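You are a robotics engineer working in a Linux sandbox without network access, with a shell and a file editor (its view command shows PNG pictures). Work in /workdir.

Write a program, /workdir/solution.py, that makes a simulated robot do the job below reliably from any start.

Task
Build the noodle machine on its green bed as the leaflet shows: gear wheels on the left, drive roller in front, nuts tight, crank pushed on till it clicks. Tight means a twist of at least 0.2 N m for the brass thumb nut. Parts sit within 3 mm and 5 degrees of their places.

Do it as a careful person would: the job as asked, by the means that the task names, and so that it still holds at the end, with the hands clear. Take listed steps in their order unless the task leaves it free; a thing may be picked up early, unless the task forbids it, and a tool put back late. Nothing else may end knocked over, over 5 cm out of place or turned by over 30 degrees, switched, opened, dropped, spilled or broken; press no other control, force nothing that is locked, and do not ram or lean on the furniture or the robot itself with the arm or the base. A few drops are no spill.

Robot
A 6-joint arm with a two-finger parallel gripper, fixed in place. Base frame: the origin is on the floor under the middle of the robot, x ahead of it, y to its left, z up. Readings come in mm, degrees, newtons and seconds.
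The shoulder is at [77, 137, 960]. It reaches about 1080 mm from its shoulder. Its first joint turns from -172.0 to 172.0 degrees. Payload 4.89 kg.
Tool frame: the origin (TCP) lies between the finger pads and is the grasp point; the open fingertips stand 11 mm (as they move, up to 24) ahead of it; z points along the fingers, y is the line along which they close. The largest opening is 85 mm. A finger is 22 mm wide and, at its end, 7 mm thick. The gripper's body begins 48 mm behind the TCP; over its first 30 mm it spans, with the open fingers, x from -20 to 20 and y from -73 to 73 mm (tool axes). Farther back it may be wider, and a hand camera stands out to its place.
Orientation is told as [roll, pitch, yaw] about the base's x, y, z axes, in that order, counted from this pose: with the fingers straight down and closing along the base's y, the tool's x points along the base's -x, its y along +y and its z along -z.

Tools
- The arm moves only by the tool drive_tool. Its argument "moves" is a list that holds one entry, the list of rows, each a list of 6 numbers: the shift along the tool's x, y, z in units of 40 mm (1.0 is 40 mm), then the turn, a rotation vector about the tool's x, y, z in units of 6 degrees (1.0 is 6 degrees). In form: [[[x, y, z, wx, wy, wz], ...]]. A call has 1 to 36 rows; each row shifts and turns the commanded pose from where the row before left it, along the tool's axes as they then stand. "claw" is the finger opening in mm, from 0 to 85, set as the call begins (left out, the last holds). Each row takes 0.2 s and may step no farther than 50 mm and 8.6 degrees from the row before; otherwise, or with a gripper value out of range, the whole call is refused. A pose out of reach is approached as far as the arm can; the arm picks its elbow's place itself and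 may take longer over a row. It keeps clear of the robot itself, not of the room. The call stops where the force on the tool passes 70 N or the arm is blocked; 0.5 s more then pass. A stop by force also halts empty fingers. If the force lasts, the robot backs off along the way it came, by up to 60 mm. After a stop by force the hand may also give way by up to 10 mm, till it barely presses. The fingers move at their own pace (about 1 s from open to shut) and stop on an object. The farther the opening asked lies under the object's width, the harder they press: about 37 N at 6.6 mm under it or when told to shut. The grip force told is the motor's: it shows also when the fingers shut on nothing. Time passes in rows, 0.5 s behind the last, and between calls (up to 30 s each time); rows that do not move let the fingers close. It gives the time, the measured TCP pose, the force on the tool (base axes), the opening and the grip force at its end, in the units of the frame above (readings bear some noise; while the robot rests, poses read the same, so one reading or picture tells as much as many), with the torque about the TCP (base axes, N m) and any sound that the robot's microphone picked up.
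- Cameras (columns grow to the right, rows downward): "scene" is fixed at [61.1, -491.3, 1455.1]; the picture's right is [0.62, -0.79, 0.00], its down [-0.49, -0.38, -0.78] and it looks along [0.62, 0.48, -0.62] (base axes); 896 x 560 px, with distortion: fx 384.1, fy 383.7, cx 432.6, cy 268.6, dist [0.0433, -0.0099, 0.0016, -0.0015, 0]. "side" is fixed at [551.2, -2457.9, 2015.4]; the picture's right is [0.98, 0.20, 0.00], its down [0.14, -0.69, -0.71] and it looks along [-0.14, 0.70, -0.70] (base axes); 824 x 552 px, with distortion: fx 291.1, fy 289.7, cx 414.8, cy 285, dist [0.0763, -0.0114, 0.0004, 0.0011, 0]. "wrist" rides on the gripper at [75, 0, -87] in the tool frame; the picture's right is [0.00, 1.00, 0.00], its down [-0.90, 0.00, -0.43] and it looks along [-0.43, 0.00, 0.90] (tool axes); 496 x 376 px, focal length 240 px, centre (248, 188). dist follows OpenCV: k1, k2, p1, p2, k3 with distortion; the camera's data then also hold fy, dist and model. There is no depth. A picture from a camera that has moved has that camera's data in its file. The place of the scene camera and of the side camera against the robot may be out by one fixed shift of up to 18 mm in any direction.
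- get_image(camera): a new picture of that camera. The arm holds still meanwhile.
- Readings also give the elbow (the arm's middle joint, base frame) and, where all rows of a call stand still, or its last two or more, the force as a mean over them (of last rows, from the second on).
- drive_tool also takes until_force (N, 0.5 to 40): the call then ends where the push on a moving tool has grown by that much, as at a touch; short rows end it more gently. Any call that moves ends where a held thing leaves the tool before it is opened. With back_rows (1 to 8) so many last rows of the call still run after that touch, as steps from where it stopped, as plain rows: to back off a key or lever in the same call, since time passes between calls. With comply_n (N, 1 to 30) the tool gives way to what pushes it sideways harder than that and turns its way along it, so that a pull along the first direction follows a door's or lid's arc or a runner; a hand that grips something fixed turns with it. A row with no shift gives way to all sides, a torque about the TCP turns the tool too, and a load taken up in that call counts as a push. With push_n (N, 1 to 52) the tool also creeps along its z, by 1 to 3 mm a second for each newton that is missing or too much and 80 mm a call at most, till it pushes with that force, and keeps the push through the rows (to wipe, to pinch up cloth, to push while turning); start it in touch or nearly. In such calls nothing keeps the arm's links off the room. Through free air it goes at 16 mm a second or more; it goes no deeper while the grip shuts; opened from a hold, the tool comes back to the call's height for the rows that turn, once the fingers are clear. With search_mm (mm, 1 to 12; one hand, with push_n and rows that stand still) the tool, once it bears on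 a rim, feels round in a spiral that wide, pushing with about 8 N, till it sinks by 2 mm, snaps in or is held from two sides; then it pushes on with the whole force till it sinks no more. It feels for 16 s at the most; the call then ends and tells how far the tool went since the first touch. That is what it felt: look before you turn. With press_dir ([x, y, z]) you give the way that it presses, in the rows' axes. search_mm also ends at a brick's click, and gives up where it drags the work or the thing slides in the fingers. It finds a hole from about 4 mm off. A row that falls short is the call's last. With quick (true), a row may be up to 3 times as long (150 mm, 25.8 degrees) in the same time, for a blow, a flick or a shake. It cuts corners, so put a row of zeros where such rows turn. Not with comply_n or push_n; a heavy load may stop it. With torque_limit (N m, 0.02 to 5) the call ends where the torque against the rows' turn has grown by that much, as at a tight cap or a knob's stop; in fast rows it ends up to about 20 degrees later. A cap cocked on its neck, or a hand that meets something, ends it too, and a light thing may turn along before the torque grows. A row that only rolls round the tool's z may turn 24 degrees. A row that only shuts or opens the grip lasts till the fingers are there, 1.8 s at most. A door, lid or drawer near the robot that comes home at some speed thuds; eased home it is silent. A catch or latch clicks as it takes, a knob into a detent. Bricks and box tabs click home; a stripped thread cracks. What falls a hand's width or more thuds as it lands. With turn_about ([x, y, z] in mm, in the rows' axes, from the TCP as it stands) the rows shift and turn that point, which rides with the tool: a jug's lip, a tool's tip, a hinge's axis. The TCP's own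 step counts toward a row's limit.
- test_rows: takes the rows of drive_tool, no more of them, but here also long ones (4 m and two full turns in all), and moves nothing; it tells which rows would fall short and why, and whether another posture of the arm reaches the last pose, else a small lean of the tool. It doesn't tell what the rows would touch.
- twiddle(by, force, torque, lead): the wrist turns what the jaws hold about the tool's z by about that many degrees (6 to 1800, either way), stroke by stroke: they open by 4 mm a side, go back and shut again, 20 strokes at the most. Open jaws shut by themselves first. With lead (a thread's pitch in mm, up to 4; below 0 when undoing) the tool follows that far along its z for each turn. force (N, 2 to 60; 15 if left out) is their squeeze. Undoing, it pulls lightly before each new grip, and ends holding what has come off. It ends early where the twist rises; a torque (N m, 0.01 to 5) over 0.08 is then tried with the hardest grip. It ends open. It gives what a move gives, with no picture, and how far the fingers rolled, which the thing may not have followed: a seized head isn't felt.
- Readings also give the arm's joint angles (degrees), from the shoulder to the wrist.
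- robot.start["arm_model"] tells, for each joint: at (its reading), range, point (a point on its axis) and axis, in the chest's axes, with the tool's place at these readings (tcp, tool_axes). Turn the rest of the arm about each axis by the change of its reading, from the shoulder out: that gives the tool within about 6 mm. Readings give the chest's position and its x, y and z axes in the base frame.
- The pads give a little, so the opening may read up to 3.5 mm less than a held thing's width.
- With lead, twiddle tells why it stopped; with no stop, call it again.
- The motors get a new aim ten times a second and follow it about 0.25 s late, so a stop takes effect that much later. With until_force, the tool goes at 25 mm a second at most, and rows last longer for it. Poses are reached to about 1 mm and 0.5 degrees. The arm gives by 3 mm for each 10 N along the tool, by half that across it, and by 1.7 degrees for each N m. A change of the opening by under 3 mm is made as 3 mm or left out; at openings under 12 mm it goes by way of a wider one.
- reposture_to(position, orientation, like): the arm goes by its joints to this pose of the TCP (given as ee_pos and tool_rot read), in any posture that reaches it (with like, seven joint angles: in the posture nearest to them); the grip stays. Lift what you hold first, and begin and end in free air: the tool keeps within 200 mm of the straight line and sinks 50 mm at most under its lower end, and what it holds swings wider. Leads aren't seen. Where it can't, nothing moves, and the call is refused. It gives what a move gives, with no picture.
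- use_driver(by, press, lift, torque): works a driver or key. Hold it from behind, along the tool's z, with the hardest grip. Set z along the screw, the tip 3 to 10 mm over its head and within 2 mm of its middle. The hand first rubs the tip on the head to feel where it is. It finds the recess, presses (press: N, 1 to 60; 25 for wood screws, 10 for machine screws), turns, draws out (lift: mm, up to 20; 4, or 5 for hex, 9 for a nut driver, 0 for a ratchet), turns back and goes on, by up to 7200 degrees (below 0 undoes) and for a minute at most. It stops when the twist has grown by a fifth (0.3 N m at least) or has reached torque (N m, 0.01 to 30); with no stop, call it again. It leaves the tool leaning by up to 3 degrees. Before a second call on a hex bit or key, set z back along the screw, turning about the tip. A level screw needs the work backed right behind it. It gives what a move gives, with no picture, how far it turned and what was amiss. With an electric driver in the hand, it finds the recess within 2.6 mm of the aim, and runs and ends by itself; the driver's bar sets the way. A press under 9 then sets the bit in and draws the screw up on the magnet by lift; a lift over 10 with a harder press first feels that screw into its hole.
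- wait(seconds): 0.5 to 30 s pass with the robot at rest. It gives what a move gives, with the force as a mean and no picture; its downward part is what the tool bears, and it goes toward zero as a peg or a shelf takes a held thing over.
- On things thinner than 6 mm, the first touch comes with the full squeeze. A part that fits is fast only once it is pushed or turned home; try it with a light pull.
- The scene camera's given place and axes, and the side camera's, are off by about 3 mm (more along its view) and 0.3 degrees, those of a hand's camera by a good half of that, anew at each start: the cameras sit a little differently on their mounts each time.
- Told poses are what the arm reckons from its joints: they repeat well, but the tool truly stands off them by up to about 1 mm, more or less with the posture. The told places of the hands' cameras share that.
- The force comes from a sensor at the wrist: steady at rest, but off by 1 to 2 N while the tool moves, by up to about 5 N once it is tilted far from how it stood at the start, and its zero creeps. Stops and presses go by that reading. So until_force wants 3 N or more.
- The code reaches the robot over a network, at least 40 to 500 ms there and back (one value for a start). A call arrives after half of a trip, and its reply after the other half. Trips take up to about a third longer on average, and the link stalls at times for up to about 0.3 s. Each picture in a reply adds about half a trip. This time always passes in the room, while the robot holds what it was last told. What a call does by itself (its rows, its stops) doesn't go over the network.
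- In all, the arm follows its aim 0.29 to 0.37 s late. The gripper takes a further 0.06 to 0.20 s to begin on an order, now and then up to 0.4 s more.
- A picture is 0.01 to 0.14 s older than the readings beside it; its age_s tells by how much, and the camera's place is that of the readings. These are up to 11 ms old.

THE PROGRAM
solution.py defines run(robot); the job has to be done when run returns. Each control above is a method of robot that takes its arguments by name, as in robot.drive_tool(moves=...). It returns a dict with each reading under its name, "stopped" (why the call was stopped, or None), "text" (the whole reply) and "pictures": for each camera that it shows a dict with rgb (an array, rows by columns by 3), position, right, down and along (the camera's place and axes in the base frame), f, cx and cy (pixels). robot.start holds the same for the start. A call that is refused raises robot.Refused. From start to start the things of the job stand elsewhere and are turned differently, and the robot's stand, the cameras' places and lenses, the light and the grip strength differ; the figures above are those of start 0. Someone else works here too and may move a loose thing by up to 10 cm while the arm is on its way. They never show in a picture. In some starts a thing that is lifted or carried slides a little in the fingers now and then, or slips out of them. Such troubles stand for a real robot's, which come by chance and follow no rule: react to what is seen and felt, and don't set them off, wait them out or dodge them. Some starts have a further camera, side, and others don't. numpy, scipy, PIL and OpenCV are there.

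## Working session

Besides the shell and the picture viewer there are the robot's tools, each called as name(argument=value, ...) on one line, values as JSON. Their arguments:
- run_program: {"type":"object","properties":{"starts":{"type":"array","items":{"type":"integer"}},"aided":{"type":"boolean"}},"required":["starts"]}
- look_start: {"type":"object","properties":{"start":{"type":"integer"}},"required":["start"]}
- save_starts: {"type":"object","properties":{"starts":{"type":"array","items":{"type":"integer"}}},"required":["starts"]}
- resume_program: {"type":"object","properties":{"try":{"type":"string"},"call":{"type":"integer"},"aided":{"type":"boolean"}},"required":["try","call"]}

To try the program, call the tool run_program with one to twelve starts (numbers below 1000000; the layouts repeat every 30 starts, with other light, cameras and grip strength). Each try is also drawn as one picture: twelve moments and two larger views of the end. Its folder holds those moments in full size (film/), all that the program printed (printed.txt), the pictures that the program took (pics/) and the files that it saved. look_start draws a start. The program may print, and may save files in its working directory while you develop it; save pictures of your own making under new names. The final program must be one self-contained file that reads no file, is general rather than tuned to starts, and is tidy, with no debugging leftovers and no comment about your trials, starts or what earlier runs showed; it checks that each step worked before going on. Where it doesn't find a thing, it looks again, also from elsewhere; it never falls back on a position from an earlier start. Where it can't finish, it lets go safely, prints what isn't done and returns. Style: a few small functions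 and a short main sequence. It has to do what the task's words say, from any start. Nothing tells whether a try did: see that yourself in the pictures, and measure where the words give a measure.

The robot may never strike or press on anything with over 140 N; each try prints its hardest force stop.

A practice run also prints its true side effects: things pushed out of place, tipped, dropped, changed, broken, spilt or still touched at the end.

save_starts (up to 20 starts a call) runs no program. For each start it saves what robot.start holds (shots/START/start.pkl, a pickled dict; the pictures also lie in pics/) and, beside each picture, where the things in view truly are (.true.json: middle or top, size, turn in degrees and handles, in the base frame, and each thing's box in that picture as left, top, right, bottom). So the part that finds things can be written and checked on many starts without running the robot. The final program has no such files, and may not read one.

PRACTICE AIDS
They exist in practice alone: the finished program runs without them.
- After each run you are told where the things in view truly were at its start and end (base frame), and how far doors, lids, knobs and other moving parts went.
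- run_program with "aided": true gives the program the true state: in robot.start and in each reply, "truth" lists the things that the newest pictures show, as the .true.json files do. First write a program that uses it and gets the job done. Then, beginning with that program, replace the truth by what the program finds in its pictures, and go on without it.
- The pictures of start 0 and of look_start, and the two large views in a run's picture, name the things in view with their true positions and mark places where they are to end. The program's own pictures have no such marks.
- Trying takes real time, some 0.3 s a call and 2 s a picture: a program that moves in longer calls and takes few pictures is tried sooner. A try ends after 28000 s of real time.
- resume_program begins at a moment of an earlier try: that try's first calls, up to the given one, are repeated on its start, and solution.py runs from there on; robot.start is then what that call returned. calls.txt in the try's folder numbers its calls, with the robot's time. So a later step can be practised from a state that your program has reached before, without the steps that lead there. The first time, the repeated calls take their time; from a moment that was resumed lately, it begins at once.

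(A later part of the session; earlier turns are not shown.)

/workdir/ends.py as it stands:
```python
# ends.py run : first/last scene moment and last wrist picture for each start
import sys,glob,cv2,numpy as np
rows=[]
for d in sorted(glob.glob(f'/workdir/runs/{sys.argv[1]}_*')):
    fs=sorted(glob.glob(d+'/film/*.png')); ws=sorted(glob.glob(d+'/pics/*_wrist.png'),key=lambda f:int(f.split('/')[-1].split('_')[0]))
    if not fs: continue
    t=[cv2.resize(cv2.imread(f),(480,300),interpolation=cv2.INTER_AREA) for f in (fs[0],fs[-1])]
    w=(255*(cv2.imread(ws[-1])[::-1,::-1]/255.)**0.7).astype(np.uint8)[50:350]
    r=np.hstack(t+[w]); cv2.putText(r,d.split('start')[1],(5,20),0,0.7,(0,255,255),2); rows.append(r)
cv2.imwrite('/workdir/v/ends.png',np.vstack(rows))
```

```bash
cd /workdir && python3 ends.py 051
```

```text
(no output)
```

View /workdir/v/ends.png

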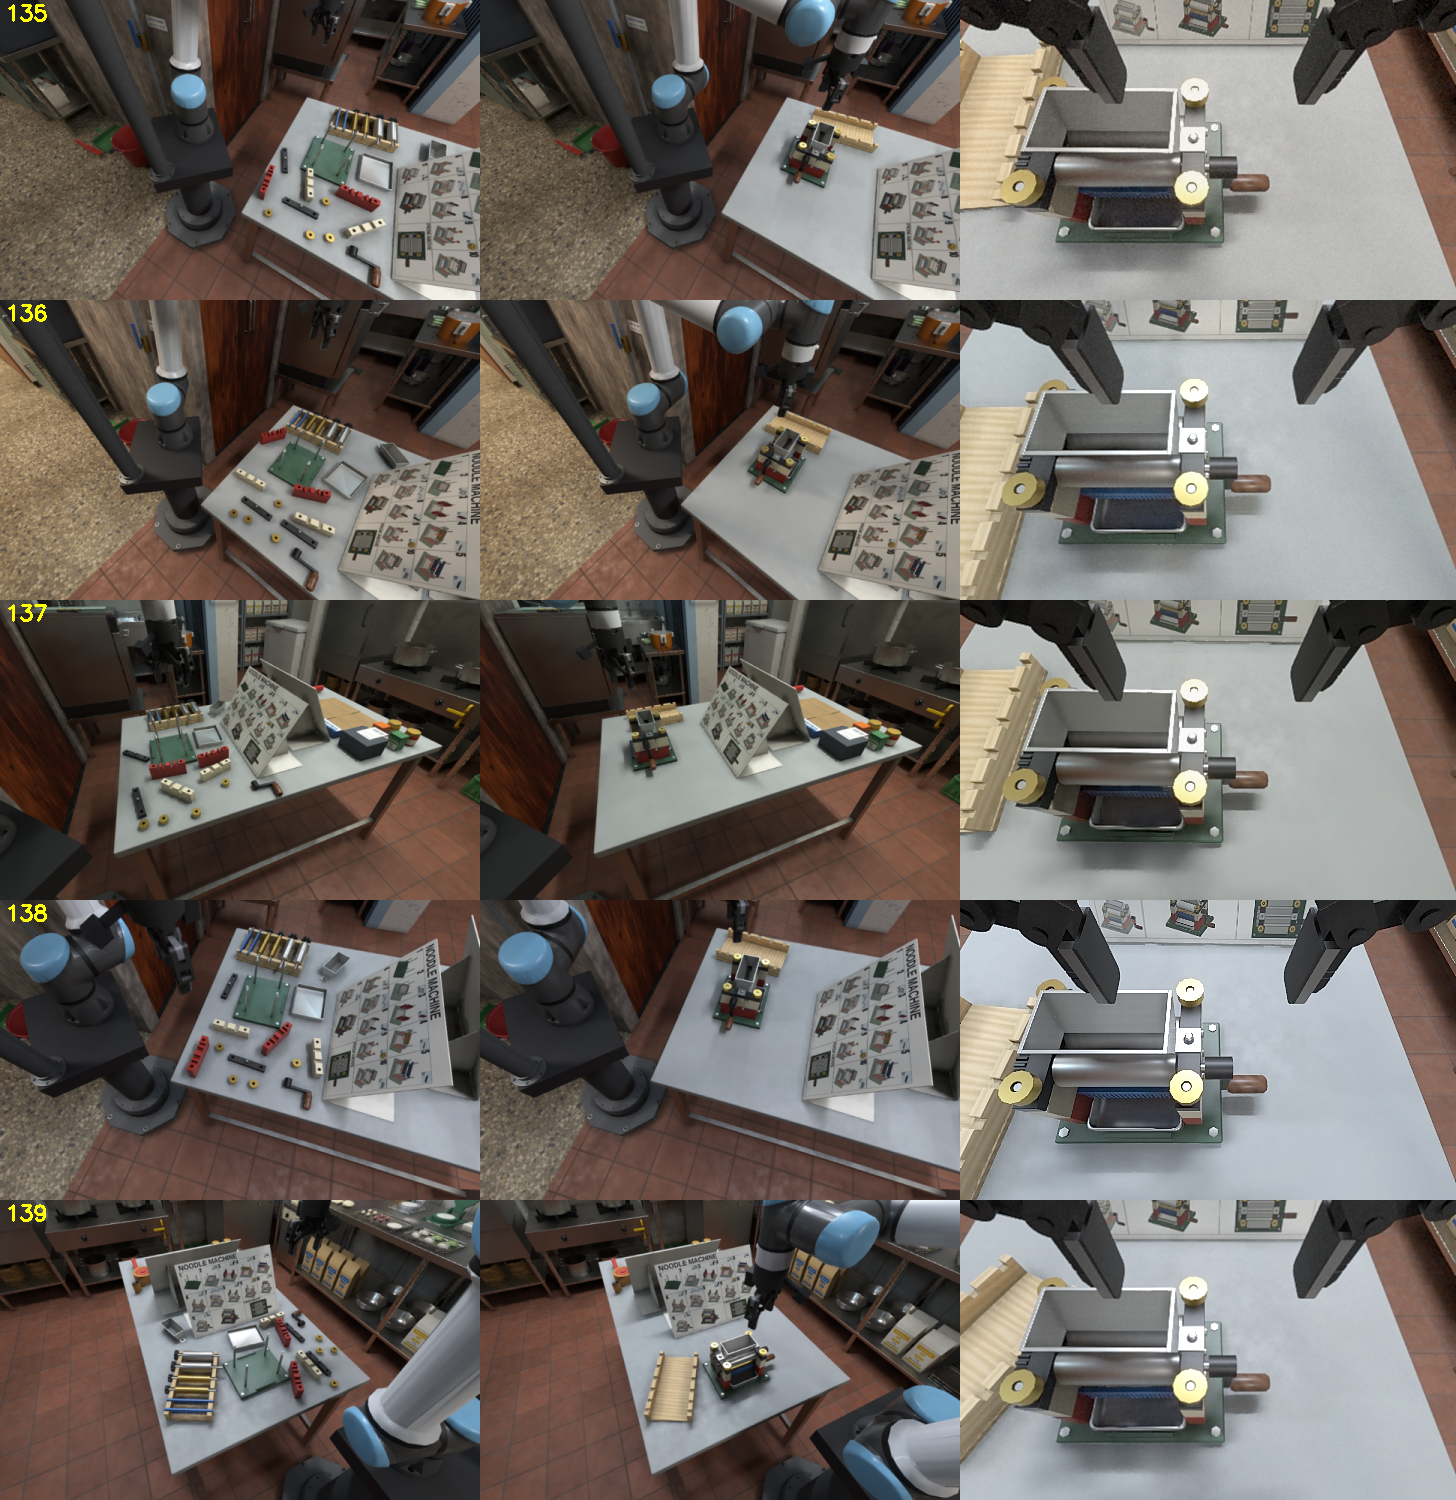

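run_program(starts=[140,141,142,143,144])

```text
start 140: the program ran to its end; ended at 1586 s after 401 calls; force stops 0; side effects: none; picture: runs/052_start140/film.png
truly, at the start (base frame, mm): flour pan middle [708.0, -188.0, 751.0], turned -41.0 degrees; side cheek middle [429.0, -170.0, 768.0], turned -73.0 degrees; bearing block middle [323.0, -119.0, 760.0], turned -150.0 degrees; top bar middle [461.0, 16.0, 752.0], turned -137.0 degrees; side cheek middle [624.0, -268.0, 768.0], turned -51.0 degrees; bearing block middle [554.0, -307.0, 760.0], turned -23.0 degrees; top bar middle [430.0, -272.0, 752.0], turned -51.0 degrees; noodle comb middle [671.0, 165.0, 773.0], turned -129.0 degrees; noodle comb middle [696.0, 145.0, 773.0], turned -129.0 degrees; grooved roller middle [729.0, 123.0, 780.0], turned -39.0 degrees; grooved roller middle [764.0, 95.0, 780.0], turned -39.0 degrees; long drive roller middle [797.0, 57.0, 780.0], turned -39.0 degrees; short smooth roller middle [844.0, 30.0, 780.0], turned -39.0 degrees; dough hopper middle [992.0, -45.0, 760.0], turned 120.0 degrees; brass thumb nut middle [351.0, -197.0, 748.0], turned -171.0 degrees; brass thumb nut middle [348.0, -283.0, 748.0], turned 2.0 degrees
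truly, at the end (base frame, mm): flour pan middle [591.0, -67.0, 765.0], turned 45.0 degrees; side cheek middle [544.0, -113.0, 781.0], turned -45.0 degrees; bearing block middle [637.0, -20.0, 829.0], turned 135.0 degrees; top bar middle [544.0, -114.0, 861.0], turned 135.0 degrees; side cheek middle [637.0, -20.0, 781.0], turned -45.0 degrees; bearing block middle [544.0, -114.0, 829.0], turned -45.0 degrees; top bar middle [638.0, -21.0, 861.0], turned -45.0 degrees; noodle comb middle [612.0, -89.0, 793.0], turned -135.0 degrees; noodle comb middle [568.0, -45.0, 793.0], turned -135.0 degrees; grooved roller middle [602.0, -73.0, 803.0], turned -45.0 degrees; grooved roller middle [584.0, -54.0, 803.0], turned -45.0 degrees; long drive roller middle [575.0, -56.0, 843.0], turned 135.0 degrees; short smooth roller middle [606.0, -78.0, 843.0], turned -45.0 degrees; dough hopper middle [591.0, -67.0, 883.0], turned -135.0 degrees; brass thumb nut middle [605.0, 12.0, 871.0], turned 121.0 degrees; brass thumb nut middle [670.0, -53.0, 871.0], turned -65.0 degrees

start 141: the program ran to its end; ended at 1971 s after 531 calls; force stops 0; side effects: none; picture: runs/052_start141/film.png
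truly, at the start (base frame, mm): flour pan middle [678.0, -362.0, 751.0], turned -50.0 degrees; side cheek middle [357.0, -337.0, 768.0], turned 128.0 degrees; bearing block middle [435.0, -148.0, 760.0], turned -148.0 degrees; top bar middle [348.0, -415.0, 752.0], turned -53.0 degrees; side cheek middle [581.0, -454.0, 768.0], turned -53.0 degrees; bearing block middle [467.0, -365.0, 760.0], turned -47.0 degrees; top bar middle [488.0, -497.0, 752.0], turned -51.0 degrees; noodle comb middle [626.0, -2.0, 773.0], turned -129.0 degrees; noodle comb middle [651.0, -22.0, 773.0], turned -129.0 degrees; grooved roller middle [684.0, -43.0, 780.0], turned -39.0 degrees; grooved roller middle [719.0, -71.0, 780.0], turned -39.0 degrees; long drive roller middle [752.0, -110.0, 780.0], turned -39.0 degrees; short smooth roller middle [799.0, -137.0, 780.0], turned -39.0 degrees; dough hopper middle [922.0, -237.0, 760.0], turned 69.0 degrees; brass thumb nut middle [239.0, -383.0, 748.0], turned -123.0 degrees; brass thumb nut middle [303.0, -441.0, 748.0], turned -132.0 degrees
truly, at the end (base frame, mm): flour pan middle [556.0, -243.0, 765.0], turned 45.0 degrees; side cheek middle [602.0, -196.0, 781.0], turned 135.0 degrees; bearing block middle [603.0, -197.0, 829.0], turned 135.0 degrees; top bar middle [508.0, -291.0, 861.0], turned -45.0 degrees; side cheek middle [509.0, -290.0, 781.0], turned 135.0 degrees; bearing block middle [509.0, -291.0, 829.0], turned -45.0 degrees; top bar middle [603.0, -197.0, 861.0], turned 135.0 degrees; noodle comb middle [578.0, -265.0, 793.0], turned -135.0 degrees; noodle comb middle [533.0, -221.0, 793.0], turned -135.0 degrees; grooved roller middle [568.0, -250.0, 803.0], turned -45.0 degrees; grooved roller middle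 [549.0, -231.0, 803.0], turned -45.0 degrees; long drive roller middle [540.0, -233.0, 843.0], turned 135.0 degrees; short smooth roller middle [572.0, -253.0, 843.0], turned -45.0 degrees; dough hopper middle [555.0, -244.0, 883.0], turned -135.0 degrees; brass thumb nut middle [541.0, -323.0, 871.0], turned 82.0 degrees; brass thumb nut middle [569.0, -165.0, 871.0], turned 153.0 degrees
Setback with the right side cheek: a part has slipped out of the fingers.
Setback with the back left thumb nut: the fingers did not close on the brass thumb nut.

start 142: the program ran to its end; ended at 1693 s after 399 calls; force stops 0; side effects: none; picture: runs/052_start142/film.png
truly, at the start (base frame, mm): flour pan middle [722.0, -190.0, 751.0], turned -49.0 degrees; side cheek middle [429.0, -35.0, 768.0], turned 50.0 degrees; bearing block middle [523.0, -201.0, 760.0], turned -29.0 degrees; top bar middle [390.0, -162.0, 752.0], turned 42.0 degrees; side cheek middle [607.0, -360.0, 768.0], turned 40.0 degrees; bearing block middle [513.0, -279.0, 760.0], turned -40.0 degrees; top bar middle [476.0, -312.0, 752.0], turned -54.0 degrees; noodle comb middle [710.0, 154.0, 773.0], turned -142.0 degrees; noodle comb middle [729.0, 129.0, 773.0], turned -142.0 degrees; grooved roller middle [757.0, 100.0, 780.0], turned -52.0 degrees; grooved roller middle [784.0, 65.0, 780.0], turned -52.0 degrees; long drive roller middle [808.0, 20.0, 780.0], turned -52.0 degrees; short smooth roller middle [847.0, -17.0, 780.0], turned -52.0 degrees; dough hopper middle [999.0, -118.0, 760.0], turned 88.0 degrees; brass thumb nut middle [317.0, -126.0, 748.0], turned 94.0 degrees; brass thumb nut middle [377.0, -241.0, 748.0], turned 141.0 degrees
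truly, at the end (base frame, mm): flour pan middle [591.0, -67.0, 765.0], turned 45.0 degrees; side cheek middle [543.0, -113.0, 781.0], turned -45.0 degrees; bearing block middle [543.0, -114.0, 829.0], turned -45.0 degrees; top bar middle [545.0, -114.0, 861.0], turned -45.0 degrees; side cheek middle [636.0, -20.0, 781.0], turned -45.0 degrees; bearing block middle [637.0, -20.0, 829.0], turned -45.0 degrees; top bar middle [637.0, -20.0, 861.0], turned -44.0 degrees; noodle comb middle [612.0, -88.0, 793.0], turned -135.0 degrees; noodle comb middle [568.0, -45.0, 793.0], turned -135.0 degrees; grooved roller middle [603.0, -73.0, 803.0], turned -45.0 degrees; grooved roller middle [583.0, -54.0, 803.0], turned -45.0 degrees; long drive roller middle [575.0, -56.0, 843.0], turned 135.0 degrees; short smooth roller middle [607.0, -77.0, 843.0], turned -45.0 degrees; dough hopper middle [591.0, -67.0, 883.0], turned -135.0 degrees; brass thumb nut middle [670.0, -53.0, 871.0], turned 26.0 degrees; brass thumb nut middle [576.0, -146.0, 871.0], turned 70.0 degrees

start 143: the program ran to its end; ended at 1762 s after 445 calls; force stops 0; side effects: none; picture: runs/052_start143/film.png
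truly, at the start (base frame, mm): flour pan middle [628.0, 281.0, 751.0], turned -8.0 degrees; side cheek middle [342.0, 83.0, 768.0], turned 40.0 degrees; bearing block middle [322.0, 197.0, 760.0], turned 40.0 degrees; top bar middle [458.0, 67.0, 752.0], turned -59.0 degrees; side cheek middle [621.0, 157.0, 768.0], turned 170.0 degrees; bearing block middle [622.0, 82.0, 760.0], turned -26.0 degrees; top bar middle [582.0, 15.0, 752.0], turned 0.0 degrees; noodle comb middle [398.0, 499.0, 773.0], turned -81.0 degrees; noodle comb middle [429.0, 503.0, 773.0], turned -81.0 degrees; grooved roller middle [468.0, 514.0, 780.0], turned 9.0 degrees; grooved roller middle [512.0, 521.0, 780.0], turned 9.0 degrees; long drive roller middle [563.0, 520.0, 780.0], turned 9.0 degrees; short smooth roller middle [614.0, 536.0, 780.0], turned 9.0 degrees; dough hopper middle [767.0, 516.0, 760.0], turned 8.0 degrees; brass thumb nut middle [358.0, -63.0, 748.0], turned -112.0 degrees; brass thumb nut middle [322.0, 6.0, 748.0], turned -90.0 degrees
truly, at the end (base frame, mm): flour pan middle [465.0, 271.0, 765.0], turned 90.0 degrees; side cheek middle [464.0, 336.0, 781.0], turned 0.0 degrees; bearing block middle [466.0, 336.0, 829.0], turned 0.0 degrees; top bar middle [465.0, 204.0, 861.0], turned 0.0 degrees; side cheek middle [464.0, 203.0, 781.0], turned 180.0 degrees; bearing block middle [466.0, 204.0, 829.0], turned 0.0 degrees; top bar middle [465.0, 336.0, 861.0], turned 0.0 degrees; noodle comb middle [495.0, 271.0, 793.0], turned -90.0 degrees; noodle comb middle [433.0, 270.0, 793.0], turned -90.0 degrees; grooved roller middle [478.0, 275.0, 803.0], turned 0.0 degrees; grooved roller middle [451.0, 274.0, 803.0], turned 0.0 degrees; long drive roller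 middle [447.0, 267.0, 843.0], turned 180.0 degrees; short smooth roller middle [484.0, 275.0, 843.0], turned 0.0 degrees; dough hopper middle [465.0, 270.0, 883.0], turned 90.0 degrees; brass thumb nut middle [511.0, 204.0, 871.0], turned -137.0 degrees; brass thumb nut middle [419.0, 336.0, 871.0], turned -115.0 degrees
Setback with the flour pan: the fingers did not close on the flour pan.

start 144: the program ran to its end; ended at 2058 s after 526 calls; force stops 0; side effects: none; picture: runs/052_start144/film.png
truly, at the start (base frame, mm): flour pan middle [710.0, -328.0, 751.0], turned 146.0 degrees; side cheek middle [497.0, -332.0, 768.0], turned -53.0 degrees; bearing block middle [420.0, -180.0, 760.0], turned -113.0 degrees; top bar middle [360.0, -312.0, 752.0], turned -25.0 degrees; side cheek middle [616.0, -437.0, 768.0], turned 130.0 degrees; bearing block middle [507.0, -422.0, 760.0], turned -53.0 degrees; top bar middle [476.0, -460.0, 752.0], turned -43.0 degrees; noodle comb middle [718.0, 18.0, 773.0], turned -153.0 degrees; noodle comb middle [733.0, -10.0, 773.0], turned -153.0 degrees; grooved roller middle [755.0, -43.0, 780.0], turned -63.0 degrees; grooved roller middle [775.0, -83.0, 780.0], turned -63.0 degrees; long drive roller middle [791.0, -132.0, 780.0], turned -63.0 degrees; short smooth roller middle [822.0, -175.0, 780.0], turned -63.0 degrees; dough hopper middle [972.0, -239.0, 760.0], turned -139.0 degrees; brass thumb nut middle [262.0, -356.0, 748.0], turned -141.0 degrees; brass thumb nut middle [316.0, -378.0, 748.0], turned -157.0 degrees
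truly, at the end (base frame, mm): flour pan middle [590.0, -209.0, 765.0], turned -135.0 degrees; side cheek middle [543.0, -255.0, 781.0], turned -45.0 degrees; bearing block middle [637.0, -161.0, 829.0], turned -45.0 degrees; top bar middle [637.0, -162.0, 861.0], turned -45.0 degrees; side cheek middle [637.0, -161.0, 781.0], turned 135.0 degrees; bearing block middle [543.0, -255.0, 829.0], turned -45.0 degrees; top bar middle [543.0, -255.0, 861.0], turned -45.0 degrees; noodle comb middle [612.0, -230.0, 793.0], turned -135.0 degrees; noodle comb middle [568.0, -186.0, 793.0], turned -135.0 degrees; grooved roller middle [602.0, -215.0, 803.0], turned -45.0 degrees; grooved roller middle [584.0, -196.0, 803.0], turned -45.0 degrees; long drive roller middle [575.0, -198.0, 843.0], turned 135.0 degrees; short smooth roller middle [605.0, -219.0, 843.0], turned -45.0 degrees; dough hopper middle [590.0, -208.0, 883.0], turned -135.0 degrees; brass thumb nut middle [670.0, -194.0, 871.0], turned 150.0 degrees; brass thumb nut middle [511.0, -223.0, 871.0], turned 137.0 degrees
Setback with the left side cheek: a part has slipped out of the fingers.
Setback with the front right thumb nut: a part has slipped out of the fingers.
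```

```bash
cd /workdir && python3 ends.py 052 && cmp solution.py final_f.py && cmp solution.py runs/052_start144/solution.py && echo same && for d in runs/051_* runs/052_*; do echo "== $d"; cat $d/printed.txt; done; grep -nE "open\(|pickle|debug|snap\(|truth|imwrite|import " solution.py; grep -nE "#" solution.py | grep -v -- "-----"
```

```text
same
== runs/051_start135
Setback with the front long drive roller: the long drive roller has slid too far in the fingers.
== runs/051_start136
== runs/051_start137
Setback with the right side cheek: a part has slipped out of the fingers.
Setback with the right side cheek: the side cheek has slid in the fingers.
Setback with the crank: the crank has slid too far in the fingers.
== runs/051_start138
== runs/051_start139
== runs/052_start140
== runs/052_start141
Setback with the right side cheek: a part has slipped out of the fingers.
Setback with the back left thumb nut: the fingers did not close on the brass thumb nut.
== runs/052_start142
== runs/052_start143
Setback with the flour pan: the fingers did not close on the flour pan.
== runs/052_start144
Setback with the left side cheek: a part has slipped out of the fingers.
Setback with the front right thumb nut: a part has slipped out of the fingers.
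7:import contextlib
8:import copy
9:import functools
10:import itertools
12:import cv2
13:import numpy as np
14:from numpy.linalg import inv, norm
15:from scipy.spatial import ConvexHull
16:from scipy.spatial.transform import Rotation
695:        sure *= 0.8  # a contour alone proves less than all the edges
```

View /workdir/v/ends.png

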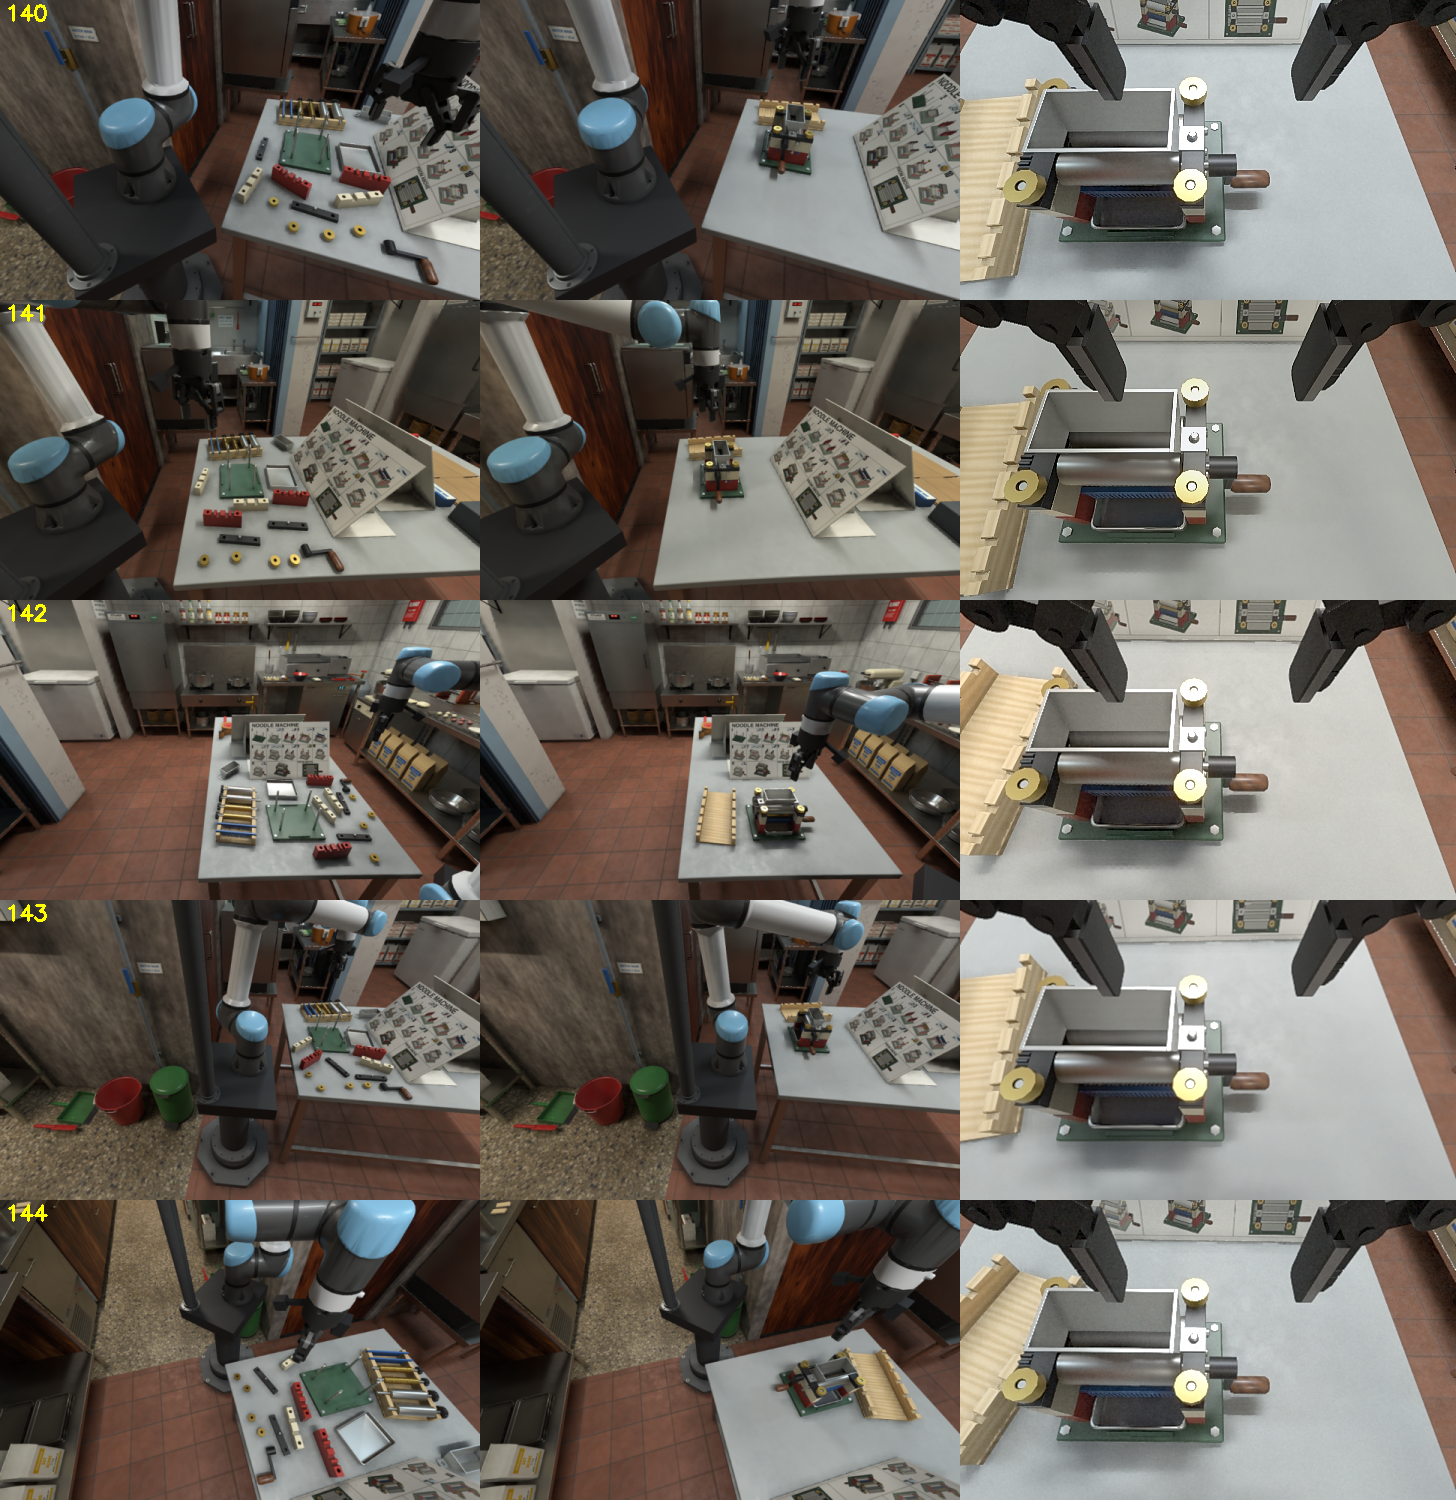

